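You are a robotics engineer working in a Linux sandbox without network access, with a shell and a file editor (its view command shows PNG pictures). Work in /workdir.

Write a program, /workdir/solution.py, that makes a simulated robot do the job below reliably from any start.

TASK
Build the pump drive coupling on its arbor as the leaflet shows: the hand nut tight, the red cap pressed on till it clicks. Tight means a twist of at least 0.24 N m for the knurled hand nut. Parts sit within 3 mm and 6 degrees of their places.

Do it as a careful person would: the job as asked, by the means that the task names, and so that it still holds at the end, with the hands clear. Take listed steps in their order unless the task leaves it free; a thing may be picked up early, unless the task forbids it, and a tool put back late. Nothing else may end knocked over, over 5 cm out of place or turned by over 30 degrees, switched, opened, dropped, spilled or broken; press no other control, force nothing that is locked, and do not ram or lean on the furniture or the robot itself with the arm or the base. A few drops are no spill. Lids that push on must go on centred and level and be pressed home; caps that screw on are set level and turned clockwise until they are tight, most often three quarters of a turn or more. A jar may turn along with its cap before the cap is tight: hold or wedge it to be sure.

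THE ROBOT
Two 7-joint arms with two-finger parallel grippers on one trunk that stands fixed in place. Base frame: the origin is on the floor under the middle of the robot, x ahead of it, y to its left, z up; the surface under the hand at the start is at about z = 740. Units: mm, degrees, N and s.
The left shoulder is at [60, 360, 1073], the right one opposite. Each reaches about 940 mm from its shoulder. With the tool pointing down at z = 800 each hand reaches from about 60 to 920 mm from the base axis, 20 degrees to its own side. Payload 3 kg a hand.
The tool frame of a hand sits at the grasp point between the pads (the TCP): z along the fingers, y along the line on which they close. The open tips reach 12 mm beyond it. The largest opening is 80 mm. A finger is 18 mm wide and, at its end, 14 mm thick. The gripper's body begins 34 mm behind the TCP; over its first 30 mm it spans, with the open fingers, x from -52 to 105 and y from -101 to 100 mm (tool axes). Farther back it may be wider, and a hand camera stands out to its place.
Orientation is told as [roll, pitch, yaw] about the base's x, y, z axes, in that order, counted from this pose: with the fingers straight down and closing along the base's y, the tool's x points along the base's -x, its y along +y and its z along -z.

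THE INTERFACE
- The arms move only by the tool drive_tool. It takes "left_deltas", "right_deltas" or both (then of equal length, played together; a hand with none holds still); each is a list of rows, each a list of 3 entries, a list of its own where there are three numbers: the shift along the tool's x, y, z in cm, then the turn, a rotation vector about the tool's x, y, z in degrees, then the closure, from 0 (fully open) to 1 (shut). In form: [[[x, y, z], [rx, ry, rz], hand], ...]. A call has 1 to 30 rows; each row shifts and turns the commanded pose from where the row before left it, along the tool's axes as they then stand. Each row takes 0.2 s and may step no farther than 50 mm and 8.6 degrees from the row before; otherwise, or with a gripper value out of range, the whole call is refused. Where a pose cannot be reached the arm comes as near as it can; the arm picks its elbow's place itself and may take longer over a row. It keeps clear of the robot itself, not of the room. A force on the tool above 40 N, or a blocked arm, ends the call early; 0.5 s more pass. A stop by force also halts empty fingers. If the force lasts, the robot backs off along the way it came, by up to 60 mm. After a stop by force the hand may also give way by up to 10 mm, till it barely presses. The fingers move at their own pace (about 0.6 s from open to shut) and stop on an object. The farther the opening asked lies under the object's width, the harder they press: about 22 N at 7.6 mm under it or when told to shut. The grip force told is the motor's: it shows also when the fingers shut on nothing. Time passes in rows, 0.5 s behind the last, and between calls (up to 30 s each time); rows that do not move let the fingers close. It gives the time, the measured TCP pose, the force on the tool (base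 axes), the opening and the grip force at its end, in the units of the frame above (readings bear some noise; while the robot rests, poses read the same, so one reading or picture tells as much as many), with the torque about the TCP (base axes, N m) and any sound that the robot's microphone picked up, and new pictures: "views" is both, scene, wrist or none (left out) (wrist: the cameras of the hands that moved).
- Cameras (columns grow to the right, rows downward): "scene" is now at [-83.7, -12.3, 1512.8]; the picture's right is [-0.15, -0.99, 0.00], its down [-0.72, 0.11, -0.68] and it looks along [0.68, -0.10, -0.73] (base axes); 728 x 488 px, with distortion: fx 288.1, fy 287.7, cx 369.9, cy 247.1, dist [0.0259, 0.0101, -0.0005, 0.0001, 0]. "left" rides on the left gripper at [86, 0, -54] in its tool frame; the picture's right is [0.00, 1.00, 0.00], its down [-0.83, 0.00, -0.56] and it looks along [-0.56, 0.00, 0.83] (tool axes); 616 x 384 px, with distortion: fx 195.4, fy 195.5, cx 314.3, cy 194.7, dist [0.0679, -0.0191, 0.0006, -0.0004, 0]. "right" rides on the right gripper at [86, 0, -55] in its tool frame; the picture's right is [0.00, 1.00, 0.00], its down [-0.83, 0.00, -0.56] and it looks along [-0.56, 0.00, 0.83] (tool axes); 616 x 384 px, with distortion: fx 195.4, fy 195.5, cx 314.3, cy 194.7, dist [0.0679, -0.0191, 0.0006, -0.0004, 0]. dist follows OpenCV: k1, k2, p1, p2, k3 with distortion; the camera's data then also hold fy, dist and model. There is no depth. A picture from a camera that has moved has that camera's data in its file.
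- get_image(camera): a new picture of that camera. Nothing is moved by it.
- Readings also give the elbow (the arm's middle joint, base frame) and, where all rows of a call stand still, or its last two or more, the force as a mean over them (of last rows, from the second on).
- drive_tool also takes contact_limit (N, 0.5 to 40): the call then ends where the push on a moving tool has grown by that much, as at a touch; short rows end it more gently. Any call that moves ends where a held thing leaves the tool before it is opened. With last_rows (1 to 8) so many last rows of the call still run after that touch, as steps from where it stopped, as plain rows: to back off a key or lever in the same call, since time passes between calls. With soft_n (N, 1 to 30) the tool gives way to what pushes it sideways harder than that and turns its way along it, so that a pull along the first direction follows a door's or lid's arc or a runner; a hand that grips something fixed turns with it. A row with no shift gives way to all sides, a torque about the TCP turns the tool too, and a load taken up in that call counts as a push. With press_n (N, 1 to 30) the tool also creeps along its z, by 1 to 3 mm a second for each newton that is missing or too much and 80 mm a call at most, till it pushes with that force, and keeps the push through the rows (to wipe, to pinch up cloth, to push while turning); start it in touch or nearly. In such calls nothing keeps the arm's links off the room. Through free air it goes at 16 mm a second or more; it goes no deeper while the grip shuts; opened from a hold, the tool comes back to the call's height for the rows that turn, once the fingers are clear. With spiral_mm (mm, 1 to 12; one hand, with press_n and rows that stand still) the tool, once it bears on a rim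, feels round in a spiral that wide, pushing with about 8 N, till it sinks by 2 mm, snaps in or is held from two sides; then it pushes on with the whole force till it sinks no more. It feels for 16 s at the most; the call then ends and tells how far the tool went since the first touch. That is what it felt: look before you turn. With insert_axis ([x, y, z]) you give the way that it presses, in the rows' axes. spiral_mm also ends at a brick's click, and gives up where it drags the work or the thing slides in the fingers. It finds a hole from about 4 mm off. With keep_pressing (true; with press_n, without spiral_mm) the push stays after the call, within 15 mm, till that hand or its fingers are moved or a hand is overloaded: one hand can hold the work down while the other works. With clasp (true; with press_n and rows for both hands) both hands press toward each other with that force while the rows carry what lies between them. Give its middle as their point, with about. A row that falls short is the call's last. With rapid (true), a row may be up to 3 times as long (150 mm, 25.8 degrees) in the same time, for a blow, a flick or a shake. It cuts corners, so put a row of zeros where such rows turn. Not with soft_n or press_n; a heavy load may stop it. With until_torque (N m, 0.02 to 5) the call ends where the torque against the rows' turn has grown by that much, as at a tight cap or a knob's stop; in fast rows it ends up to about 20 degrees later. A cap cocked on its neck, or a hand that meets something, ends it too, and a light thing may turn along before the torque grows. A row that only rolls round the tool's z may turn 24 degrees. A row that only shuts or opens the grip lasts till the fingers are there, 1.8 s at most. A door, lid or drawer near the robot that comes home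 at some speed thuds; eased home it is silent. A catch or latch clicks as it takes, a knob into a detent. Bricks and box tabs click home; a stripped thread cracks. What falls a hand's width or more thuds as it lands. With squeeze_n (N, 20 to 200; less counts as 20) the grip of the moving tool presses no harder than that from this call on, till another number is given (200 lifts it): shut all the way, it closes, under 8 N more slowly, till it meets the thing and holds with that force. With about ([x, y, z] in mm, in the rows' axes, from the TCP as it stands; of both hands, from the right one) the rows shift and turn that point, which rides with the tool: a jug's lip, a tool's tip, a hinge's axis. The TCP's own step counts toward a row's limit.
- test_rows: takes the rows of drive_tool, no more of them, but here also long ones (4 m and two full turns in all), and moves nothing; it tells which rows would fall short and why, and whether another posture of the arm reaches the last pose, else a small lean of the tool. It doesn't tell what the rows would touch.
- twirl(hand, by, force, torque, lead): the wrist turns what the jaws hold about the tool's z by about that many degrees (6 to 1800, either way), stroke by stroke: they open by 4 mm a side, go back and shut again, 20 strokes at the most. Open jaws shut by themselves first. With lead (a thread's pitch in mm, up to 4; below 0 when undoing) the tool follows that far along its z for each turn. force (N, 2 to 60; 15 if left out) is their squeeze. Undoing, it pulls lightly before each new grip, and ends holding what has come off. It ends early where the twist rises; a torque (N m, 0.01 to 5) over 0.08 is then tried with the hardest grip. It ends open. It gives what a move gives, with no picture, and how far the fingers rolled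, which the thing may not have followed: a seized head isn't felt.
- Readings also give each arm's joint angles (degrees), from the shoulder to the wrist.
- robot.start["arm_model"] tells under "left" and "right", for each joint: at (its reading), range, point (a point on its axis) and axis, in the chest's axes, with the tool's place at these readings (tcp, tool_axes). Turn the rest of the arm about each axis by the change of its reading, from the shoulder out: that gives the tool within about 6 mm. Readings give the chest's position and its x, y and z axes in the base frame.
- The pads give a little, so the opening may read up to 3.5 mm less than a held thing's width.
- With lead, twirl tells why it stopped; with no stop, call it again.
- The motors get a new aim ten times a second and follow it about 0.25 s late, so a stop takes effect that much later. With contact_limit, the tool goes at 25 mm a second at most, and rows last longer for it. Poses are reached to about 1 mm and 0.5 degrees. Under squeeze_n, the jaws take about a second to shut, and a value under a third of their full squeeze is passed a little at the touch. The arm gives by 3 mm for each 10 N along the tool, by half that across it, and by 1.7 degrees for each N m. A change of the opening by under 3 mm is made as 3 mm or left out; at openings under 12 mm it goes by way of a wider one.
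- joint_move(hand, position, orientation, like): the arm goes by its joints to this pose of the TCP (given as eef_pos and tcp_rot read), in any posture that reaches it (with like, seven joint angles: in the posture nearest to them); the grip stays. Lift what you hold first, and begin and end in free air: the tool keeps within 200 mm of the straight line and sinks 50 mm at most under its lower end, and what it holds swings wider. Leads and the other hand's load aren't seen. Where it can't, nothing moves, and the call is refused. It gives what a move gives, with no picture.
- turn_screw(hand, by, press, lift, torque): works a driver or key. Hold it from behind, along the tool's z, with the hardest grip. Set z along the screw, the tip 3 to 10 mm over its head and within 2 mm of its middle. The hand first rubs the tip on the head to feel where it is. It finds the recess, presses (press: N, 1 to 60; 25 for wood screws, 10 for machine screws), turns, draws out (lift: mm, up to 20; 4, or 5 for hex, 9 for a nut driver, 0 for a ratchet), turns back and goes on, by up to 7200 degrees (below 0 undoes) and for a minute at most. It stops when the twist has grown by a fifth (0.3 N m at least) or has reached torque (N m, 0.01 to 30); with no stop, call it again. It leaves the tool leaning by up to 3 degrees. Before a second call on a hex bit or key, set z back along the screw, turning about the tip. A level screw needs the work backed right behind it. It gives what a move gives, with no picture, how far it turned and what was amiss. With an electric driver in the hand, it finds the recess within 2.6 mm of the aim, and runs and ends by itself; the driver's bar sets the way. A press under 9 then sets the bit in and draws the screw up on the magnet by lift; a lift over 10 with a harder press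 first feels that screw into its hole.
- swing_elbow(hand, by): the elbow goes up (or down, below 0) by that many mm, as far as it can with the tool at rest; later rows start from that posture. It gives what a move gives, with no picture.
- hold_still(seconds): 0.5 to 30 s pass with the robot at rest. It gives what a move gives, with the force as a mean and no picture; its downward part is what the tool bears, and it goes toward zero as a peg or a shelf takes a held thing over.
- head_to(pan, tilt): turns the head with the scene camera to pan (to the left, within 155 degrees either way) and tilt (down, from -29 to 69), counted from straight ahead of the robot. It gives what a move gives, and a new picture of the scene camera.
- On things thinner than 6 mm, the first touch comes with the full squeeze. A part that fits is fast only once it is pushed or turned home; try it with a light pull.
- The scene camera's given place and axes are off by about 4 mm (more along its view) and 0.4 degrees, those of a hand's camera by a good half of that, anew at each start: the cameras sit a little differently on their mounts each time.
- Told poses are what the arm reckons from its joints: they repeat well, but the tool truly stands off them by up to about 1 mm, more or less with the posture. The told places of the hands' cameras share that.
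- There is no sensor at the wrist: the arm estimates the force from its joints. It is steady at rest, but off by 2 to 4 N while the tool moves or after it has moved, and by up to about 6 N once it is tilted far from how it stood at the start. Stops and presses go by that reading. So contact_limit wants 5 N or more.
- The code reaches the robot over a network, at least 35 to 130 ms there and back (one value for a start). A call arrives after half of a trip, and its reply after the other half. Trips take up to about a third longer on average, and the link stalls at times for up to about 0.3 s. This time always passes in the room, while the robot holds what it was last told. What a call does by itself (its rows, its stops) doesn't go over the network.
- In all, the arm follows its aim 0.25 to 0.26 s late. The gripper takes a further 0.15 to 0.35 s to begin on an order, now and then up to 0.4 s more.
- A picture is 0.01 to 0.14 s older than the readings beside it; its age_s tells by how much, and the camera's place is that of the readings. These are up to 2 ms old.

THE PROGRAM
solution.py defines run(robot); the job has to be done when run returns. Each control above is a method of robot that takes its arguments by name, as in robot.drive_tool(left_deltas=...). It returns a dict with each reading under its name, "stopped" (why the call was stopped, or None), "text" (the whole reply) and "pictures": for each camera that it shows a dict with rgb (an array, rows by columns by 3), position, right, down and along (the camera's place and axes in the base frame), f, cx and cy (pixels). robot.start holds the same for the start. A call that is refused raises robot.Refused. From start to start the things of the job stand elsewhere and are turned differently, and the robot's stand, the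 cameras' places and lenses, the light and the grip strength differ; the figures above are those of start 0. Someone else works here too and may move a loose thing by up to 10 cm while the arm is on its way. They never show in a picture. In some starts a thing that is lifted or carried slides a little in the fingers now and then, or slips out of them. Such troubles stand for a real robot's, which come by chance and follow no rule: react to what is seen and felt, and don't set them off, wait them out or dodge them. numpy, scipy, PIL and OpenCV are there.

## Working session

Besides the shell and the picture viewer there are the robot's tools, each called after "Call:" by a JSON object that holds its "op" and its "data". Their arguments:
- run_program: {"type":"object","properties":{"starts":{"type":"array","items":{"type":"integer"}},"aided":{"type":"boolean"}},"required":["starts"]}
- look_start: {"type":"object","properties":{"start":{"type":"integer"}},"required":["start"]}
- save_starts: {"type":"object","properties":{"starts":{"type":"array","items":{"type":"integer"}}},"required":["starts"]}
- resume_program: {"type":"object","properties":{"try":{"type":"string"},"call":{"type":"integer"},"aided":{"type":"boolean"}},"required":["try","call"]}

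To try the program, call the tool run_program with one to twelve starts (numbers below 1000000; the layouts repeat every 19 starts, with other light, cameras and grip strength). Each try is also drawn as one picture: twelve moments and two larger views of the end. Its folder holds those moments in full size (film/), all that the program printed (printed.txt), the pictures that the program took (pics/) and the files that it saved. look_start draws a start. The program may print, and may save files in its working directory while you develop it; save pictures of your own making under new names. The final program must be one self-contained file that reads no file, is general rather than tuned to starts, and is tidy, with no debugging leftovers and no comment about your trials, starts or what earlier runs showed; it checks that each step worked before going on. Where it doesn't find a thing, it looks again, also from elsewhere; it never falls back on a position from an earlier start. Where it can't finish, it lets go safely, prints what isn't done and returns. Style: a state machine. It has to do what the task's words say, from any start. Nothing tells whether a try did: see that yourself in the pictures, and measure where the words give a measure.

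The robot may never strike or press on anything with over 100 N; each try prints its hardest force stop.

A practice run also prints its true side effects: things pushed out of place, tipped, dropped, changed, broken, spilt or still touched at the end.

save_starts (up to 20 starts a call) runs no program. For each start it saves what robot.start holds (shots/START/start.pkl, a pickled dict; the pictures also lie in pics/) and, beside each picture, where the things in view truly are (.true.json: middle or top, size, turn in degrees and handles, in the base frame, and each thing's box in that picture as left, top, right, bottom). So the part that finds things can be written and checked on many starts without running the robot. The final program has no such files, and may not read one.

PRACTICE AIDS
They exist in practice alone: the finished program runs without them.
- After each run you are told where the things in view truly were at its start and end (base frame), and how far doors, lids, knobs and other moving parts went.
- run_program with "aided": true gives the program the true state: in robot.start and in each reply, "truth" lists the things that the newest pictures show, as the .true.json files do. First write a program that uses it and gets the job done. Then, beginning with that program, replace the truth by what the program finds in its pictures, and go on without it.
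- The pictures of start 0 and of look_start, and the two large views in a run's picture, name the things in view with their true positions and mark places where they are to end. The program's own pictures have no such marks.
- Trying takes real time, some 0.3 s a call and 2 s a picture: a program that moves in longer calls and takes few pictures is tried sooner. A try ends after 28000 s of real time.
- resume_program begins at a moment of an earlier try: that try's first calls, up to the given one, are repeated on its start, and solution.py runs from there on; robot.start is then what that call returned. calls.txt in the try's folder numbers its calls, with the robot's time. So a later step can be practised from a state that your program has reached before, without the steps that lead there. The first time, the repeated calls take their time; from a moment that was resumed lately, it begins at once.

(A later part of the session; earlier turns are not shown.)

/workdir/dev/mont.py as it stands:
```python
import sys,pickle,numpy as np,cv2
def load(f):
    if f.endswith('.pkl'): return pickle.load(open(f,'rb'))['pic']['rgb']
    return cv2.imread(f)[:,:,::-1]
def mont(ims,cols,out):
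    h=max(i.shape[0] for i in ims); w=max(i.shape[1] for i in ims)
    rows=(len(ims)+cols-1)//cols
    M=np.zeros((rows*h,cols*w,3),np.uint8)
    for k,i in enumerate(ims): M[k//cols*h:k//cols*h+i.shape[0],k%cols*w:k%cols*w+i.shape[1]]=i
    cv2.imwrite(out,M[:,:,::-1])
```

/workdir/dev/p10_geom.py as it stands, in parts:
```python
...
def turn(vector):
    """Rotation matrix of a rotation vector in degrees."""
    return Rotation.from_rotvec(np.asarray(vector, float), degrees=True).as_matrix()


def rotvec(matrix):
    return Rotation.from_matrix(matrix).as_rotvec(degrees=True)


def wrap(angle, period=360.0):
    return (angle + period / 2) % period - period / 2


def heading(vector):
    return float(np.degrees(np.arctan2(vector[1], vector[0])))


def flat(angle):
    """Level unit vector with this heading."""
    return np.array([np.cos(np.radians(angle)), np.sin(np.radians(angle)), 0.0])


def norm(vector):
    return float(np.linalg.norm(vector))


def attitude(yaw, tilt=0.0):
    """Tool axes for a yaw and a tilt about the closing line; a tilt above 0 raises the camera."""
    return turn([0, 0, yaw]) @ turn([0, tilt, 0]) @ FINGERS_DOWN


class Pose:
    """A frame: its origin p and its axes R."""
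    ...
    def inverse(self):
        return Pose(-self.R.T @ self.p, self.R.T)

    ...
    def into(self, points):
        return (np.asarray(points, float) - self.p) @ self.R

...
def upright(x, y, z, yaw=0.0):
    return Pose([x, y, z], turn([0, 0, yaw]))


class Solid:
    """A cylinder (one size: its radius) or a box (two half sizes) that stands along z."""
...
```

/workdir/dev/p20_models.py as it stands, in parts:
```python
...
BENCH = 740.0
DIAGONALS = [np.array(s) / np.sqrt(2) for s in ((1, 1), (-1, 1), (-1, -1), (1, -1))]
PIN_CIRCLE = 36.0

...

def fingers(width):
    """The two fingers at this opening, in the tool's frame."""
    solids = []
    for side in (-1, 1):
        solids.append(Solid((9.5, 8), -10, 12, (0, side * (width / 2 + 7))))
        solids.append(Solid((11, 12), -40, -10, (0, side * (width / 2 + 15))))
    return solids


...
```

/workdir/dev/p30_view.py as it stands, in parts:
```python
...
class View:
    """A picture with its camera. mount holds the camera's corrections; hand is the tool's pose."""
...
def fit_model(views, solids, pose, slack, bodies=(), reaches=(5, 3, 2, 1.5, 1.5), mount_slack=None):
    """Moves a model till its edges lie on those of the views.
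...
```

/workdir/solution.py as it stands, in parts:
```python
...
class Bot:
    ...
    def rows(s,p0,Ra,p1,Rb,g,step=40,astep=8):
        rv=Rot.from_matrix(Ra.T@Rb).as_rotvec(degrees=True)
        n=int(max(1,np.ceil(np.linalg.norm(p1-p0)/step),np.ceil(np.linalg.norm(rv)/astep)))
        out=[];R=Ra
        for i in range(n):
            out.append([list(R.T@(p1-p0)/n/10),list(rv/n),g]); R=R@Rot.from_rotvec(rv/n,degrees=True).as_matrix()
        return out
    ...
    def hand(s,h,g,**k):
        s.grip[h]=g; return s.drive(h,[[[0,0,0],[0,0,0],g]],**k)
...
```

View /tmp/a.png

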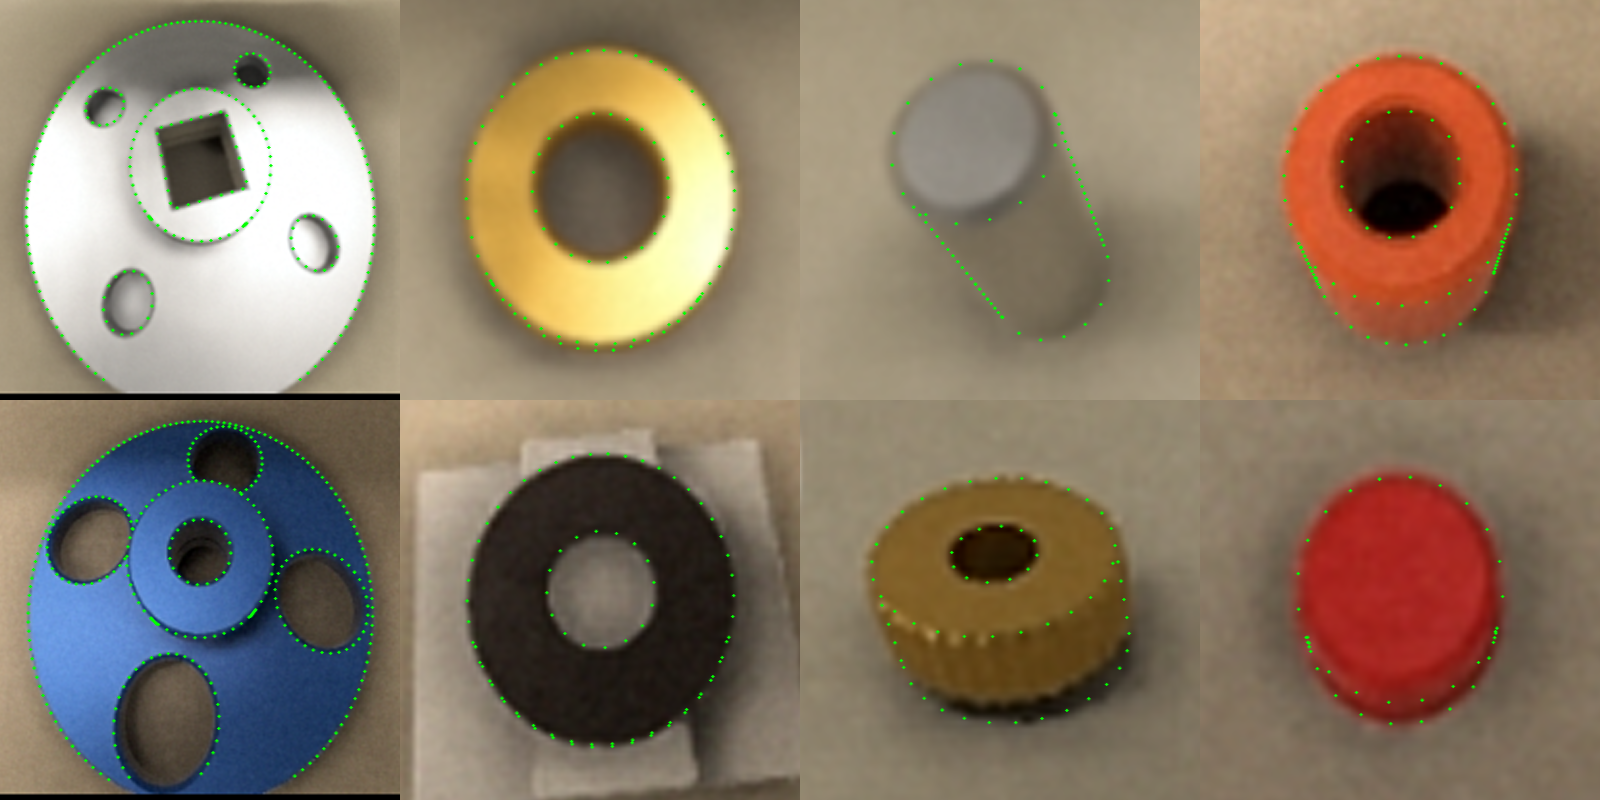

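```bash
cd /workdir; python3 - <<'E'
s=open('dev/p20_models.py').read()
a=s.index('PIN_CIRCLE = 36'); b=s.index('def fingers')
s=s[:a]+'''PIN_CIRCLE = 37.0

ARBOR = [Solid((61.9, 79.9), 0, 9.6), Solid(29.8, 9.6, 23.2), Solid((10, 10), 23.2, 46.5), Solid(7.75, 46.5, 88.2),
         Solid(5.8, 88.2, 126.2)]

SHAPES = {
    "drive hub": [Solid(51.85, 0, 11.6), Solid(19.8, 11.6, 25.6, foot=False), Solid((10.6, 10.6), 0, 25.6, hole=True)]
    + [Solid(6.5, 0, 11.6, PIN_CIRCLE * d, hole=True) for d in DIAGONALS],
    "collar": [Solid(17.5, 0, 9.8), Solid(8.9, 0, 9.8, hole=True)],
    "pin": [Solid(5.9, 0, 43)],
    "bush": [Solid(11.7, 0, 33), Solid(6.4, 0, 33, hole=True)],
    "pump hub": [Solid(51.8, 0, 11.6), Solid(19.9, 11.6, 31.4, foot=False), Solid(8.4, 0, 31.4, hole=True)]
    + [Solid(13.5, 0, 11.6, PIN_CIRCLE * d, hole=True) for d in DIAGONALS],
    "washer": [Solid(15.8, 0, 3.6), Solid(6.4, 0, 3.6, hole=True)],
    "nut": [Solid(16.7, 4, 15.8), Solid(5.95, 0, 15.8, hole=True)],
    "cap": [Solid(8.2, 0, 13.3)],
}


'''+s[b:]
open('dev/p20_models.py','w').write(s)
E
cat > dev/p50_arm.py <<'E'
# ---------------------------------------------------------------- the arms

class Aim:
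    """A tool pose as place, yaw and tilt. The yaw counts whole turns, so it tells the wrist's way."""

    def __init__(self, p, yaw, tilt=0.0):
        self.p, self.yaw, self.tilt = np.array(p, float), float(yaw), float(tilt)

    @property
    def pose(self):
        return Pose(self.p, attitude(self.yaw, self.tilt))

    def shifted(self, shift):
        return Aim(self.p + shift, self.yaw, self.tilt)

    def raised(self, height):
        return self.shifted(height * UP)

    def at_height(self, z):
        return self.raised(z - self.p[2])

    def toward(self, other, share):
        return Aim(self.p + share * (other.p - self.p), self.yaw + share * (other.yaw - self.yaw),
                   self.tilt + share * (other.tilt - self.tilt))


class Arm:
    """One arm: keeps track of its commanded pose and turns aims into rows."""

    def __init__(self, robot, name):
        self.robot, self.name = robot, name
        self.side = 1 if name == "left" else -1
        self.shoulder = np.array([60.0, 360.0 * self.side, 1073.0])
        self.mount = np.zeros(6)
        self.closure = 0.0
        self.aim = Aim(np.zeros(3), 0.0)
        self.read(robot.start)
        self.adopt(self.pose)

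    def read(self, reply):
        self.reply = reply
        self.pose = Pose(reply[self.name + "_eef_pos"],
                         Rotation.from_euler("xyz", reply[self.name + "_tcp_rot"], degrees=True).as_matrix()
                         @ FINGERS_DOWN)
        self.force = np.array(reply[self.name + "_ft_force"], float)
        self.torque = np.array(reply[self.name + "_ft_torque"], float)
        self.width = float(reply[self.name + "_width"])
        return reply

    def adopt(self, pose):
        """Takes this as the commanded pose."""
        self.command = pose
        yaw = self.aim.yaw + wrap(heading(pose.R[:, 1]) - 90 - self.aim.yaw)
        tilt = np.degrees(np.arctan2(-pose.R[:, 2] @ flat(yaw), -pose.R[2, 2]))
        self.aim = Aim(pose.p, yaw, tilt)
        self.doubt = 1.0

    def plan_rows(self, aims, step):
        poses, start = [], self.aim
        for aim in aims:
            swing = np.hypot(aim.yaw - start.yaw, aim.tilt - start.tilt)
            count = int(np.ceil(max(norm(aim.p - start.p) / step, swing / 7.5, 1e-6)))
            shares = np.arange(1, count + 1) / count
            if step > 20 and norm(aim.p - start.p) > 20:
                shares = np.r_[0.4 / count, shares[:-1], 1 - 0.3 / count, 1]
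            poses += [start.toward(aim, share) for share in shares]
            start = aim
        return poses

    def row(self, start, end):
        return [(start.into(end.p) / 10).tolist(), rotvec(start.R.T @ end.R).tolist(), float(self.closure)]

    def drive(self, rows, **options):
        return self.read(self.robot.drive_tool(**{self.name + "_deltas": rows}, **options))

    def still(self, count):
        return [self.row(self.command, self.command)] * count

    def move(self, *aims, step=44.0, rest=0, free=True, **options):
        """Goes through the aims; gives the reason of a stop, or None. free: nothing pushes the hand."""
        waypoints = self.plan_rows(aims, step) + [aims[-1]] * rest
        for first in range(0, len(waypoints), 30):
            batch = waypoints[first:first + 30]
            poses = [self.command] + [aim.pose for aim in batch]
            stopped = self.drive([self.row(a, b) for a, b in zip(poses, poses[1:])], **options)["stopped"]
            if stopped:
                self.aim = min(batch, key=lambda aim: norm(aim.p - self.pose.p) + norm(rotvec(aim.pose.R.T @ self.pose.R)))
                self.adopt(Pose(self.pose.p, self.aim.pose.R) if "row's line" in stopped else self.pose)
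                return stopped
            self.doubt += 0.01 + (0.0006 * norm(poses[-1].p - poses[0].p)) ** 2
            self.aim, self.command = batch[-1], poses[-1]
        if free:
            gain = self.doubt / (self.doubt + 0.12)
            self.doubt *= 1 - gain
            self.command = Pose(self.command.p + gain * (self.pose.p - self.command.p),
                                turn(0.6 * gain * rotvec(self.pose.R @ self.command.R.T)) @ self.command.R)
        return None

    def open_to(self, width, rest=0, **options):
        self.closure = float(np.clip(1 - width / 80.0, 0, 1))
        return self.drive(self.still(1 + rest), **options)

    def look(self):
        reply = self.robot.get_image(camera=self.name)
        return View(reply["pictures"][self.name], self.mount, self.pose, self.width)


E
cat > dev/dbg.py <<'E'
import pickle
np.set_printoptions(precision=2,suppress=True,linewidth=200)
NM={'square-bore drive hub':'drive hub','spacer collar':'collar','drive pin':'pin','coupling bush':'bush','pump-side hub':'pump hub','thrust washer':'washer','knurled hand nut':'nut','thread guard cap':'cap'}
class Spy:
    def __init__(s,r): s._r=r; s.n=0; s.start=r.start; s.Refused=r.Refused; s.last=r.start; s.tag=''; s.note={}
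    def __getattr__(s,k):
        f=getattr(s._r,k)
        def g(**a):
            r=f(**a); s.n+=1
            if k=='get_image':
                pickle.dump(dict(pic=r['pictures'][a['camera']],last={x:y for x,y in s.last.items() if x!='pictures'},truth=r.get('truth'),h=a['camera'],**s.note),open(f"v{s.n:03d}_{a['camera'][0]}_{s.tag}.pkl",'wb'))
                s.truth=r.get('truth')
            elif k!='test_rows':
                s.last=r
                extra=[l for l in r['text'].split('\n') if not l.startswith(('left','right','chest','head','time_s','truth'))]
                if extra: print(f'   [{s.n}]',' | '.join(extra)[:330].replace('the force on the tool','F').replace("the commanded pose now lies on the row's line, as far along as the tool got",'..'))
            return r
        return g
def show(a,tag=''):
    print(f'[{a.robot.n}]',tag,a.pose.p,'rot',rotvec(a.pose.R@a.aim.pose.R.T),'F',a.force,'T',a.torque,'w',a.width,a.reply[a.name+'_finger_force'])
E
cat > dev/x1.py <<'E'
def calibrate(a,ax,ay):
    vs=[]
    a.move(Aim([ax,ay,950],0))
    for yaw,tilt in [(0,0),(90,0),(180,0),(170,45)]:
        a.move(Aim([ax,ay,905],-a.side*yaw,tilt),rest=2); vs.append(a.look())
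    f=fit_model(vs,ARBOR,upright(ax,ay,BENCH),[10,10,.7,0,0,3],reaches=(9,7,5,3,2,1.5,1.5),mount_slack=[3,3,3,.3,.3,.3])
    a.mount=f.mount; a.fix=f.pose; print('cal',f.pose.p,f.pose.yaw,f.support,f.mount)
    a.move(Aim([ax,ay,950],-a.side*90))
def low(tilt): return 12*np.cos(np.radians(tilt))+9*abs(np.sin(np.radians(tilt)))
def pick(a,t,yaw,tilt,tip,dia,**k):
    kind=NM[t['name']]; S=SHAPES[kind]; a.robot.tag='pick'+kind.replace(' ','')
    P=upright(*t['centre'][:2],t['foot_top_z'][0],t['yaw'])
    def grasp(P): return Aim(P.p+UP*(tip+low(tilt))+flat(yaw)*2*tilt/45,yaw,tilt)
    a.closure=0
    g=grasp(P); a.move(a.aim.at_height(930),g.at_height(930),g.raised(60),rest=2); v=[a.look()]
    sl=[5,5,.3,0,0,5*('hub' in kind)]
    f=fit_model(v,S,P,sl); print(kind,f.pose.p-P.p,f.support)
    a.closure=1-(dia+20)/80
    a.move(grasp(f.pose).raised(25),rest=2); v.append(a.look())
    f=fit_model(v,S,f.pose,sl); print(kind,f.pose.p-P.p,f.pose.yaw,f.support)
    g=grasp(f.pose); a.move(g,step=10,contact_limit=8); show(a,'down')
    a.open_to(0,**k); show(a,'shut')
    held=a.pose.inverse()*f.pose
    a.move(g.raised(20),step=10,rest=2); show(a,'lift')
    f2=fit_model([a.look()],S,a.pose*held,[2,2,1,2,2,3*('hub' in kind)],reaches=(3,2,1.5,1.5))
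    d=(a.pose*held).inverse()*f2.pose; print('inhand',upright(0,0,0,yaw).into(f2.pose.p-(a.pose*held).p),upright(0,0,0,yaw).into(rotvec(f2.pose.R@(a.pose*held).R.T)),f2.support)
    a.robot.tag='put'+kind.replace(' ','')
    return upright(*g.p,yaw).inverse()*f.pose
def target(a,rel,xy,z,yaw,tilt):
    return Aim(np.r_[xy[:2],z]-turn([0,0,yaw])@rel.p,yaw,tilt)
def tr(a,name):
    a.look(); print([(t['centre'],t['yaw'],t['tilt']) for t in a.robot.truth if t['name']==name])
def run(robot):
    robot=Spy(robot); L,R=Arm(robot,'left'),Arm(robot,'right'); T=robot.start['truth']
    by=lambda n:[t for t in T if t['name']==n]
    R.move(Aim([420,-400,1000],0))
    a=L; calibrate(a,635,-115); F=a.fix
    rel=pick(a,by('square-bore drive hub')[0],-200,45,13.5,40)
    yaw=-200+wrap(F.yaw-rel.yaw+200,90); print(yaw)
    g=target(a,rel,F.p,BENCH+135,yaw,45)
    a.move(a.aim.at_height(g.p[2]+10),g.raised(10),g,rest=2); a.look()
    a.move(g.raised(-80),step=8,contact_limit=8); show(a,'down1'); a.look()
    a.move(g.raised(-116),step=3,contact_limit=8); show(a,'down2'); print('z',a.pose.p[2]+rel.p[2]-BENCH)
    a.open_to(60); show(a,'open')
    a.move(g,rest=2); show(a); tr(a,'square-bore drive hub')
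    rel=pick(a,by('spacer collar')[0],0,0,1.5,35)
    g=target(a,rel,F.p,BENCH+135,-90,0)
    a.move(a.aim.at_height(g.p[2]+10),g.raised(10),g,rest=2); a.look()
    a.move(g.at_height(836),step=5,contact_limit=8); show(a,'down1'); a.look()
    a.open_to(50); show(a,'open')
    a.move(g,rest=2); show(a); tr(a,'spacer collar')
    for t,ang,yaw in [(by('drive pin')[1],45,25),(by('drive pin')[2],135,-205)]:
        rel=pick(a,t,0,0,26,12)
        xy=F.out(PIN_CIRCLE*flat(ang))
        g=target(a,rel,xy,BENCH+42,yaw,0)
        a.move(a.aim.at_height(930),g.at_height(930),g.at_height(880),rest=2); a.look()
        a.move(g,step=10,rest=2); a.look()
        a.move(g.raised(-22),step=2,contact_limit=8); show(a,'down'); print('z',a.pose.p[2]+rel.p[2]-BENCH); a.look()
        a.open_to(30); show(a,'open')
        a.move(g.at_height(880),rest=2); tr(a,'drive pin')
E
cat > mk.sh <<'E'
#!/bin/sh
cat dev/p[0-9][0-9]_*.py dev/dbg.py dev/$1.py > solution.py
E
chmod +x mk.sh; ./mk.sh x1
```

```text
(no output)
```

Call:
{"op": "run_program", "data": {"starts": [0], "aided": true}}

```text
start 0: the program ran to its end; ended at 124 s after 78 calls; force stops 0; side effects: none; picture: runs/006_start0/film.png
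truly, at the start (base frame, mm): drive pin middle [761.0, -117.0, 762.0], turned -132.0 degrees; coupling bush middle [554.0, -218.0, 757.0], turned 105.0 degrees; drive pin middle [662.0, 15.0, 762.0], turned -90.0 degrees; coupling bush middle [749.0, -57.0, 757.0], turned 65.0 degrees; drive pin middle [627.0, 174.0, 762.0], turned -58.0 degrees; coupling bush middle [827.0, -422.0, 757.0], turned -90.0 degrees; drive pin middle [464.0, -88.0, 762.0], turned -160.0 degrees; coupling bush middle [486.0, -396.0, 757.0], turned -148.0 degrees; square-bore drive hub middle [557.0, 62.0, 753.0], turned 66.0 degrees; spacer collar middle [639.0, 235.0, 745.0], turned 168.0 degrees; pump-side hub middle [682.0, -439.0, 756.0], turned -179.0 degrees; thrust washer middle [642.0, -346.0, 754.0], turned -85.0 degrees; knurled hand nut middle [661.0, -275.0, 748.0], turned 8.0 degrees; thread guard cap middle [785.0, 229.0, 747.0], turned -105.0 degrees; washer stand middle [642.0, -346.0, 746.0], turned -85.0 degrees; pin rack middle [725.0, 140.0, 750.0], turned -90.0 degrees
truly, at the end (base frame, mm): coupling bush middle [554.0, -218.0, 757.0], turned 105.0 degrees; drive pin middle [661.0, -89.0, 788.0], turned -65.0 degrees; coupling bush middle [749.0, -57.0, 757.0], turned 65.0 degrees; drive pin middle [608.0, -89.0, 788.0], turned 102.0 degrees; coupling bush middle [827.0, -422.0, 757.0], turned -90.0 degrees; drive pin middle [464.0, -88.0, 762.0], turned -160.0 degrees; coupling bush middle [486.0, -396.0, 757.0], turned -148.0 degrees; square-bore drive hub middle [635.0, -115.0, 777.0], turned 90.0 degrees; spacer collar middle [635.0, -115.0, 795.0], turned 79.0 degrees; pump-side hub middle [682.0, -439.0, 756.0], turned -179.0 degrees; thrust washer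 middle [642.0, -346.0, 754.0], turned -85.0 degrees; knurled hand nut middle [661.0, -275.0, 748.0], turned 8.0 degrees; thread guard cap middle [785.0, 229.0, 747.0], turned -105.0 degrees; pin rack middle [725.0, 140.0, 750.0], turned -90.0 degrees; coupling leaflet middle [896.0, -141.0, 873.0], turned -89.0 degrees; washer stand middle [642.0, -346.0, 746.0], turned -85.0 degrees
236.3 753.5] rot [ 0.   0.1 -0.1] F [ 0.6 -0.6  0.4] T [0.15 0.21 0.07] w 35.3 22.0
[35] lift [640.  236.6 773.7] rot [ 0.   0.1 -0.1] F [ 0.  -1.4 -1.8] T [ 0.15  0.04 -0.22] w 35.3 21.8
inhand [0.06 0.3  0.41] [-0.06 -0.56  0.  ] 0.7123186588287354
   [39] stopped in row 11 (left hand): F changed by as much as was asked; ..
[39] down1 [ 636.2 -114.7  840.4] rot [-0.2  0.2 -0.1] F [-2.  -2.4 -2.3] T [ 0.   -0.06 -0.14] w 35.3 21.3
[41] open [ 637.5 -113.8  841.3] rot [-0.2  0.1 -0.1] F [-0.3 -0.5 -0.3] T [-0.09 -0.11 -0.19] w 50.5 0.0
[42]  [ 636.6 -112.7  888.4] rot [-0.2  0.1 -0.1] F [-0.4  1.6 -1.8] T [-0.2   0.04 -0.08] w 50.5 0.0
[([635.0, -115.0, 795.0], 79.0, 0)]
pin [1.26 1.14 0.01] 0.34929901361465454
pin [1.4  1.29 0.03] -89.99999999999999 0.4459967315196991
[48] down [663.9  16.1 778.3] rot [0.  0.1 0. ] F [ 0.1 -0.6  1.3] T [0.12 0.14 0.05] w 32.3 0.2
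[49] shut [663.9  16.2 778.3] rot [0.  0.1 0. ] F [ 0.1 -0.5  1.4] T [0.13 0.14 0.05] w 11.4 21.9
[50] lift [663.7  16.  798.1] rot [0.  0.1 0. ] F [-0.3 -0.5 -1.5] T [ 0.03  0.14 -0.29] w 11.0 21.9
inhand [0.17 0.35 0.22] [-0.52  0.12  0.  ] 0.49617907404899597
   [56] stopped in row 11 (left hand): F changed by as much as was asked; ..
[56] down [663.1 -87.9 804.3] rot [0.14 0.18 0.2 ] F [ 0.1 -0.1  0.3] T [-0.03  0.1  -0.14] w 11.0 21.9
z 26.299999999999955
[58] open [662.  -87.8 804.2] rot [0.14 0.18 0.2 ] F [ 0.4  0.4 -0.3] T [-0.06  0.12 -0.14] w 30.0 0.1
[([761.0, -117.0, 762.0], -132.0, 0), ([661.0, -89.0, 788.0], -65.0, 0), ([627.0, 174.0, 762.0], -58.0, 0), ([464.0, -88.0, 762.0], -160.0, 0)]
pin [1.72 1.43 0.01] 0.3861938714981079
pin [1.42 1.4  0.  ] -58.00000000000001 0.48262324929237366
[65] down [628.5 175.4 778.5] rot [-0.1 -0.1 -0.1] F [ 0.  -0.4  0.5] T [-0.07  0.02  0.08] w 31.9 0.1
[66] shut [628.5 175.5 778.4] rot [-0.1 -0.1 -0.1] F [ 0.1 -0.4  0.4] T [-0.08  0.03  0.08] w 11.4 22.1
[67] lift [628.5 175.5 797.4] rot [-0.1 -0.1 -0.1] F [ 0.  -0.7 -1.7] T [ 0.2   0.05 -0.18] w 11.4 22.3
inhand [0.54 0.17 0.3 ] [-0.21  0.35  0.  ] 0.6203797459602356
   [74] stopped in row 7 (left hand): F changed by as much as was asked; ..
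[74] down [610.8 -88.  814. ] rot [ 0.18 -0.08  0.1 ] F [ 0.  -0.4  0. ] T [-0.08  0.15 -0.15] w 11.4 22.2
z 36.0
[76] open [609.9 -88.  814. ] rot [-0.31  0.04  0.1 ] F [0.  0.3 0. ] T [-0.07  0.11 -0.22] w 30.4 0.0
[([761.0, -117.0, 762.0], -132.0, 0), ([661.0, -89.0, 788.0], -65.0, 0), ([608.0, -89.0, 788.0], 102.0, 0), ([464.0, -88.0, 762.0], -160.0, 0)]
```

```bash
cd /workdir; d=$(ls -d runs/* | tail -1); head -45 $d/printed.txt | cut -c1-250; ls $d | tr '\n' ' '
```

```text
cal [ 636.44 -113.76  740.46] 0.1299387365488879 0.7515036463737488 [ 3.98 -0.38 -0.66 -0.41  0.1   0.02]
drive hub [0.5  0.76 0.19] 0.8356871008872986
drive hub [0.52 0.72 0.36] 65.85474751734304 0.809959888458252
[16] down [555.6  63.  768.9] rot [-0.33 -0.09 -0.08] F [2.5 0.5 3.1] T [ 0.03  0.44 -0.41] w 60.0 0.0
[17] shut [555.5  63.1 768.7] rot [ 0.1  -0.14 -0.06] F [3.3 0.2 2.4] T [ 0.26  0.44 -0.35] w 39.5 21.9
[18] lift [555.8  63.1 788.4] rot [ 0.1  -0.14 -0.06] F [ 2.6 -1.4 -0.6] T [ 0.08  0.3  -0.41] w 39.5 22.4
inhand [0.54 0.05 0.06] [-0.04 -0.02 -0.61] 0.8461344838142395
-175.72480878079415
[22] down1 [ 634.8 -113.8  822.9] rot [ 0.14  0.01 -0.03] F [ 1.2 -0.2 -1. ] T [0.02 0.11 0.  ] w 39.5 21.9
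   [24] stopped in row 12 (left hand): F changed by as much as was asked; ..
[24] down2 [ 634.5 -114.1  793. ] rot [ 0.16 -0.19  0.07] F [ 1.8 -0.6 -0.9] T [ 0.03  0.07 -0.07] w 39.5 22.2
z 24.650757595082382
[25] open [ 634.6 -114.1  793.2] rot [ 0.16 -0.19  0.07] F [ 2.7 -1.1  1.3] T [ 0.11  0.05 -0.09] w 59.7 0.1
[26]  [ 634.3 -113.3  902.6] rot [ 0.16 -0.19  0.07] F [ 2.  -0.9  1.8] T [-0.11  0.13 -0.29] w 59.7 0.0
[([635.0, -115.0, 777.0], 91.0, 0)]
collar [1.43 1.47 0.06] 0.7198393940925598
collar [1.35 1.48 0.28] 168.0 0.6838107109069824
[33] down [640.3 236.3 753.6] rot [ 0.   0.1 -0.1] F [ 0.8 -0.6  0.3] T [0.18 0.23 0.08] w 54.7 0.0
[34] shut [640.2 236.3 753.5] rot [ 0.   0.1 -0.1] F [ 0.6 -0.6  0.4] T [0.15 0.21 0.07] w 35.3 22.0
[35] lift [640.  236.6 773.7] rot [ 0.   0.1 -0.1] F [ 0.  -1.4 -1.8] T [ 0.15  0.04 -0.22] w 35.3 21.8
inhand [0.06 0.3  0.41] [-0.06 -0.56  0.  ] 0.7123186588287354
   [39] stopped in row 11 (left hand): F changed by as much as was asked; ..
[39] down1 [ 636.2 -114.7  840.4] rot [-0.2  0.2 -0.1] F [-2.  -2.4 -2.3] T [ 0.   -0.06 -0.14] w 35.3 21.3
[41] open [ 637.5 -113.8  841.3] rot [-0.2  0.1 -0.1] F [-0.3 -0.5 -0.3] T [-0.09 -0.11 -0.19] w 50.5 0.0
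[42]  [ 636.6 -112.7  888.4] rot [-0.2  0.1 -0.1] F [-0.4  1.6 -1.8] T [-0.2   0.04 -0.08] w 50.5 0.0
[([635.0, -115.0, 795.0], 79.0, 0)]
pin [1.26 1.14 0.01] 0.34929901361465454
pin [1.4  1.29 0.03] -89.99999999999999 0.4459967315196991
[48] down [663.9  16.1 778.3] rot [0.  0.1 0. ] F [ 0.1 -0.6  1.3] T [0.12 0.14 0.05] w 32.3 0.2
[49] shut [663.9  16.2 778.3] rot [0.  0.1 0. ] F [ 0.1 -0.5  1.4] T [0.13 0.14 0.05] w 11.4 21.9
[50] lift [663.7  16.  798.1] rot [0.  0.1 0. ] F [-0.3 -0.5 -1.5] T [ 0.03  0.14 -0.29] w 11.0 21.9
inhand [0.17 0.35 0.22] [-0.52  0.12  0.  ] 0.49617907404899597
   [56] stopped in row 11 (left hand): F changed by as much as was asked; ..
[56] down [663.1 -87.9 804.3] rot [0.14 0.18 0.2 ] F [ 0.1 -0.1  0.3] T [-0.03  0.1  -0.14] w 11.0 21.9
z 26.299999999999955
[58] open [662.  -87.8 804.2] rot [0.14 0.18 0.2 ] F [ 0.4  0.4 -0.3] T [-0.06  0.12 -0.14] w 30.0 0.1
[([761.0, -117.0, 762.0], -132.0, 0), ([661.0, -89.0, 788.0], -65.0, 0), ([627.0, 174.0, 762.0], -58.0, 0), ([464.0, -88.0, 762.0], -160.0, 0)]
pin [1.72 1.43 0.01] 0.3861938714981079
pin [1.42 1.4  0.  ] -58.00000000000001 0.48262324929237366
[65] down [628.5 175.4 778.5] rot [-0.1 -0.1 -0.1] F [ 0.  -0.4  0.5] T [-0.07  0.02  0.08] w 31.9 0.1
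[66] shut [628.5 175.5 778.4] rot [-0.1 -0.1 -0.1] F [ 0.1 -0.4  0.4] T [-0.08  0.03  0.08] w 11.4 22.1
[67] lift [628.5 175.5 797.4] rot [-0.1 -0.1 -0.1] F [ 0.  -0.7 -1.7] T [ 0.2   0.05 -0.18] w 11.4 22.3
inhand [0.54 0.17 0.3 ] [-0.21  0.35  0.  ] 0.6203797459602356
   [74] stopped in row 7 (left hand): F changed by as much as was asked; ..
[74] down [610.8 -88.  814. ] rot [ 0.18 -0.08  0.1 ] F [ 0.  -0.4  0. ] T [-0.08  0.15 -0.15] w 11.4 22.2
calls.txt film film.png pics printed.txt solution.py v004_l_.pkl v006_l_.pkl v008_l_.pkl v010_l_.pkl v013_l_pickdrivehub.pkl v015_l_pickdrivehub.pkl v019_l_pickdrivehub.pkl v021_l_putdrivehub.pkl v023_l_putdrivehub.pkl v027_l_putdrivehub.pkl v030_l_pickcollar.pkl v032_l_pickcollar.pkl v036_l_pickcollar.pkl v038_l_putcollar.pkl v040_l_putcollar.pkl v043_l_putcollar.pkl v045_l_pickpin.pkl v047_l_pickpin.pkl v051_l_pickpin.pkl v053_l_putpin.pkl v055_l_putpin.pkl v057_l_putpin.pkl v060_l_putpin.pkl v062_l_pickpin.pkl v064_l_pickpin.pkl v068_l_pickpin.pkl v071_l_putpin.pkl v073_l_putpin.pkl v075_l_putpin.pkl v078_l_putpin.pkl 
```

```bash
cd /workdir; python3 -c "
import sys; sys.path.insert(0,'dev')
from mont import *
import glob
d='runs/006_start0/'
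a=[cv2.resize(load(glob.glob(d+f'v{n:03d}_*')[0])[::-1,::-1][30:350,148:468],(480,480),interpolation=cv2.INTER_CUBIC) for n in (21,23,27,38,53,55,73,75)]
mont(a,4,'/tmp/a.png')"
```

```text
(no output)
```

View /tmp/a.png

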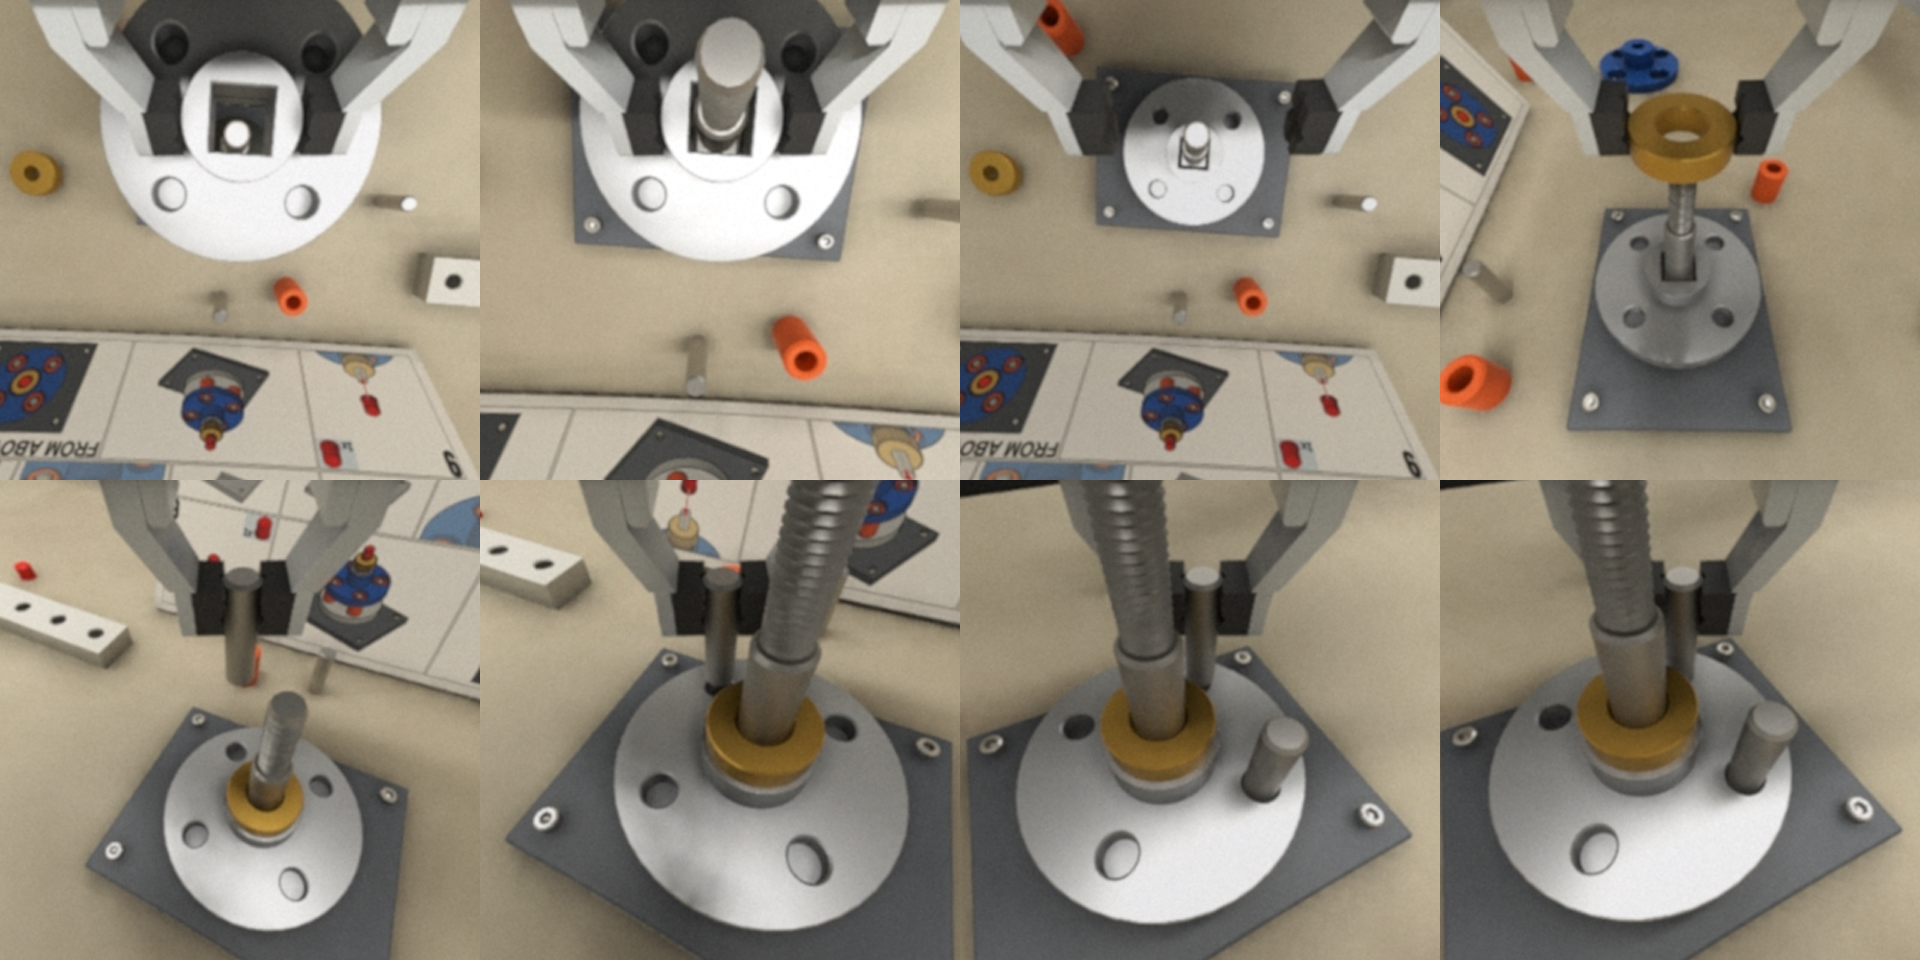

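```bash
cd /workdir; python3 - <<'E'
s=open('dev/x1.py').read()
a=s.index('def run(')
s=s[:a].replace("print(kind,f.pose.p-P.p,f.support)","").replace("; show(a,'down')\n    a.open_to(0,**k); show(a,'shut')","\n    a.open_to(0,**k)").replace("g=grasp(f.pose); a.move(g,step=10","g=grasp(f.pose).shifted(off*flat(yaw)); a.move(g,step=10").replace("dia,**k)","dia,off=0,**k)")
s+='''
def spiral(a,rel,n=10,mm=3,rows=5,**k):
    t0=a.reply['time_s']
    a.drive(a.still(rows),press_n=n,spiral_mm=mm,insert_axis=(a.command.R.T@-UP).tolist(),**k); a.adopt(a.pose); show(a,'spiral'); print('z',round(a.pose.p[2]+rel.p[2]-BENCH,1),'dt',a.reply['time_s']-t0)
def run(robot):
    robot=Spy(robot); L,R=Arm(robot,'left'),Arm(robot,'right'); T=robot.start['truth']
    by=lambda n:[t for t in T if t['name']==n]
    R.move(Aim([420,-400,1000],0))
    a=L; calibrate(a,635,-115); F=a.fix
    rel=pick(a,by('square-bore drive hub')[0],-200,45,13.5,40)
    yaw=-200+wrap(F.yaw-rel.yaw+200,90); print(yaw)
    g=target(a,rel,F.p+[1.5,1,0],BENCH+135,yaw,45)
    a.move(a.aim.at_height(g.p[2]+10),g.raised(10),g,rest=2)
    a.move(g.raised(-80),step=8,contact_limit=8); show(a,'down1')
    a.move(g.raised(-116),step=3,contact_limit=8); show(a,'down2'); print('z',a.pose.p[2]+rel.p[2]-BENCH)
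    spiral(a,rel)
    a.open_to(60)
    a.move(g,rest=2); tr(a,'square-bore drive hub')
    rel=pick(a,by('spacer collar')[0],0,0,1.5,35)
    g=target(a,rel,F.p+[1.5,0,0],BENCH+135,-90,0)
    a.move(a.aim.at_height(g.p[2]+10),g.raised(10),g,rest=2)
    a.move(g.at_height(835),step=5,contact_limit=16); show(a,'down1')
    a.open_to(50)
    a.move(g,rest=2); tr(a,'spacer collar')
    for t,ang,yaw,off in [(by('drive pin')[1],45,25,[2,0,0]),(by('drive pin')[2],135,-205,[0,2.5,0]),(by('drive pin')[3],225,-115,[0,0,0]),(by('drive pin')[0],315,-25,[0,0,0])]:
        if ang==315:
            a.move(a.aim.at_height(950),Aim([420,400,1000],0)); a=R; calibrate(a,635,-115); F=a.fix
            rel=pick(a,t,0,0,26,12)
        else: rel=pick(a,t,0,0,26,12,off=2*(ang==225))
        xy=F.out(PIN_CIRCLE*flat(ang))+off
        g=target(a,rel,xy,BENCH+42,yaw,0)
        a.move(a.aim.at_height(930),g.at_height(930),g.at_height(880),g,rest=2); a.look()
        a.move(g.raised(-22),step=2,contact_limit=8); show(a,'down'); print('z',a.pose.p[2]+rel.p[2]-BENCH)
        spiral(a,rel); a.look()
        a.open_to(30)
        a.move(g.at_height(880),rest=2); tr(a,'drive pin')
    for k,ang,yaw,off,py,pt in [(0,45,25,[2,0,0],0,0),(1,135,115,[0,0,0],0,0),(2,225,205,[0,1,0],170,30),(3,315,-25,[0,0,0],0,0)]:
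        rel=pick(a,by('coupling bush')[k],py,pt,17,23)
        xy=F.out(PIN_CIRCLE*flat(ang))+off
        g=target(a,rel,xy,BENCH+76,yaw,pt)
        a.move(a.aim.at_height(930),g.at_height(930),g.at_height(880),g,rest=2); a.look()
        a.move(g.raised(-44),step=4,contact_limit=8); show(a,'down'); print('z',a.pose.p[2]+rel.p[2]-BENCH)
        if k==0: spiral(a,rel)
        a.look()
        a.open_to(38)
        a.move(g.at_height(880),rest=2); tr(a,'coupling bush')
    rel=pick(a,by('pump-side hub')[0],0,0,22,40)
    yaw=wrap(F.yaw-rel.yaw,90)
    g=target(a,rel,F.p,BENCH+135,yaw,0)
    a.move(a.aim.at_height(g.p[2]+10),g.raised(10),g,rest=2); a.look()
    a.move(g.raised(-78),step=4,contact_limit=8); show(a,'down1'); print('z',a.pose.p[2]+rel.p[2]-BENCH); a.look()
    a.open_to(60)
    a.move(g,rest=2); tr(a,'pump-side hub')
'''
open('dev/x2.py','w').write(s)
E
./mk.sh x2
```

```text
(no output)
```

Call:
{"op": "run_program", "data": {"starts": [0], "aided": true}}

```text
start 0: the program ran to its end; ended at 353 s after 196 calls; force stops 1, the hardest at 40 N; side effects: none; picture: runs/007_start0/film.png
truly, at the start (base frame, mm): drive pin middle [761.0, -117.0, 762.0], turned -132.0 degrees; coupling bush middle [554.0, -218.0, 757.0], turned 105.0 degrees; drive pin middle [662.0, 15.0, 762.0], turned -90.0 degrees; coupling bush middle [749.0, -57.0, 757.0], turned 65.0 degrees; drive pin middle [627.0, 174.0, 762.0], turned -58.0 degrees; coupling bush middle [827.0, -422.0, 757.0], turned -90.0 degrees; drive pin middle [464.0, -88.0, 762.0], turned -160.0 degrees; coupling bush middle [486.0, -396.0, 757.0], turned -148.0 degrees; square-bore drive hub middle [557.0, 62.0, 753.0], turned 66.0 degrees; spacer collar middle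 [639.0, 235.0, 745.0], turned 168.0 degrees; pump-side hub middle [682.0, -439.0, 756.0], turned -179.0 degrees; thrust washer middle [642.0, -346.0, 754.0], turned -85.0 degrees; knurled hand nut middle [661.0, -275.0, 748.0], turned 8.0 degrees; thread guard cap middle [785.0, 229.0, 747.0], turned -105.0 degrees; washer stand middle [642.0, -346.0, 746.0], turned -85.0 degrees; pin rack middle [725.0, 140.0, 750.0], turned -90.0 degrees
truly, at the end (base frame, mm): drive pin middle [661.0, -142.0, 788.0], turned -147.0 degrees; coupling bush middle [661.0, -89.0, 793.0], turned 127.0 degrees; drive pin middle [661.0, -89.0, 788.0], turned -59.0 degrees; coupling bush middle [609.0, -89.0, 793.0], turned 173.0 degrees; drive pin middle [609.0, -89.0, 788.0], turned 99.0 degrees; coupling bush middle [608.0, -141.0, 793.0], turned -56.0 degrees; drive pin middle [608.0, -141.0, 788.0], turned 79.0 degrees; coupling bush middle [661.0, -142.0, 793.0], turned -173.0 degrees; square-bore drive hub middle [635.0, -115.0, 777.0], turned 90.0 degrees; spacer collar middle [635.0, -115.0, 795.0], turned 78.0 degrees; pump-side hub middle [635.0, -115.0, 816.0], turned 180.0 degrees; thrust washer middle [642.0, -346.0, 754.0], turned -85.0 degrees; knurled hand nut middle [661.0, -275.0, 748.0], turned 8.0 degrees; thread guard cap middle [785.0, 229.0, 747.0], turned -105.0 degrees; coupling leaflet middle [896.0, -141.0, 873.0], turned -89.0 degrees; washer stand middle [642.0, -346.0, 746.0], turned -85.0 degrees
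t at 40 N
[157] lift [ 824.4 -423.4  792. ] rot [-0.02 -0.1   0.1 ] F [ 1.6  1.  -2.1] T [-0.19  0.   -0.26] w 23.2 21.7
inhand [ 0.81  1.08 -0.4 ] [-0.01 -1.05  0.  ] 0.8387096524238586
   [159] stops so far: 1, the hardest at 40 N
   [161] stops so far: 1, the hardest at 40 N | stopped in row 11 (right hand): F changed by as much as was asked; ..
[161] down [ 606.7 -142.1  808.5] rot [0.08 0.04 0.15] F [-0.2  1.6 -0.4] T [-0.3  -0.16 -0.04] w 23.2 22.3
z 36.60769515458662
   [163] stops so far: 1, the hardest at 40 N
   [164] stops so far: 1, the hardest at 40 N
[([661.0, -88.0, 793.0], 127.0, 0), ([608.0, -88.0, 793.0], 173.0, 0), ([608.0, -141.0, 793.0], -55.0, 0), ([486.0, -396.0, 757.0], -148.0, 0)]
   [166] stops so far: 1, the hardest at 40 N
   [167] stops so far: 1, the hardest at 40 N
   [169] stops so far: 1, the hardest at 40 N
bush [-2.91 -1.2  -0.07] -148.0 0.753174901008606
   [171] stops so far: 1, the hardest at 40 N
   [172] stops so far: 1, the hardest at 40 N
   [173] stops so far: 1, the hardest at 40 N
[173] lift [ 483.1 -397.4  789.6] rot [-0.1 -0.1 -0.1] F [-0.6 -0.1 -1.3] T [ 0.01 -0.21 -0.21] w 22.8 21.9
inhand [ 2.14 -0.25 -1.11] [ 0.01 -0.08 -0.  ] 0.7535231113433838
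   [175] stops so far: 1, the hardest at 40 N
   [177] stops so far: 1, the hardest at 40 N
[177] down [ 659.2 -142.   804.9] rot [-0.04 -0.09  0.1 ] F [-1.4 -0.3  5.9] T [ 0.12  0.09 -0.15] w 22.8 21.8
z 35.89999999999998
   [179] stops so far: 1, the hardest at 40 N
   [180] stops so far: 1, the hardest at 40 N
[([661.0, -89.0, 793.0], 127.0, 0), ([609.0, -89.0, 793.0], 173.0, 0), ([608.0, -141.0, 793.0], -55.0, 0), ([661.0, -142.0, 793.0], -173.0, 0)]
   [182] stops so far: 1, the hardest at 40 N
   [184] stops so far: 1, the hardest at 40 N
pump hub [-1.28 -1.45 -1.09] -179.42626380188003 0.8099337816238403
   [186] stops so far: 1, the hardest at 40 N
   [187] stops so far: 1, the hardest at 40 N
   [188] stops so far: 1, the hardest at 40 N
[188] lift [ 679.9 -440.6  792.1] rot [ 0.1  0.2 -0. ] F [ 1.2  0.6 -1.9] T [-0.12 -0.03 -0.17] w 39.1 22.1
inhand [ 0.12 -0.6  -0.15] [ 0.04 -0.26  0.04] 0.8510922193527222
   [190] stops so far: 1, the hardest at 40 N
   [192] stops so far: 1, the hardest at 40 N
[192] down1 [ 633.7 -116.   832.8] rot [ 0.1  -0.2  -0.05] F [-0.3  3.8  0.1] T [-0.18 -0.11 -0.26] w 39.1 21.7
z 58.799999999999955
   [194] stops so far: 1, the hardest at 40 N
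   [195] stops so far: 1, the hardest at 40 N
[([635.0, -115.0, 816.0], 180.0, 0)]
```

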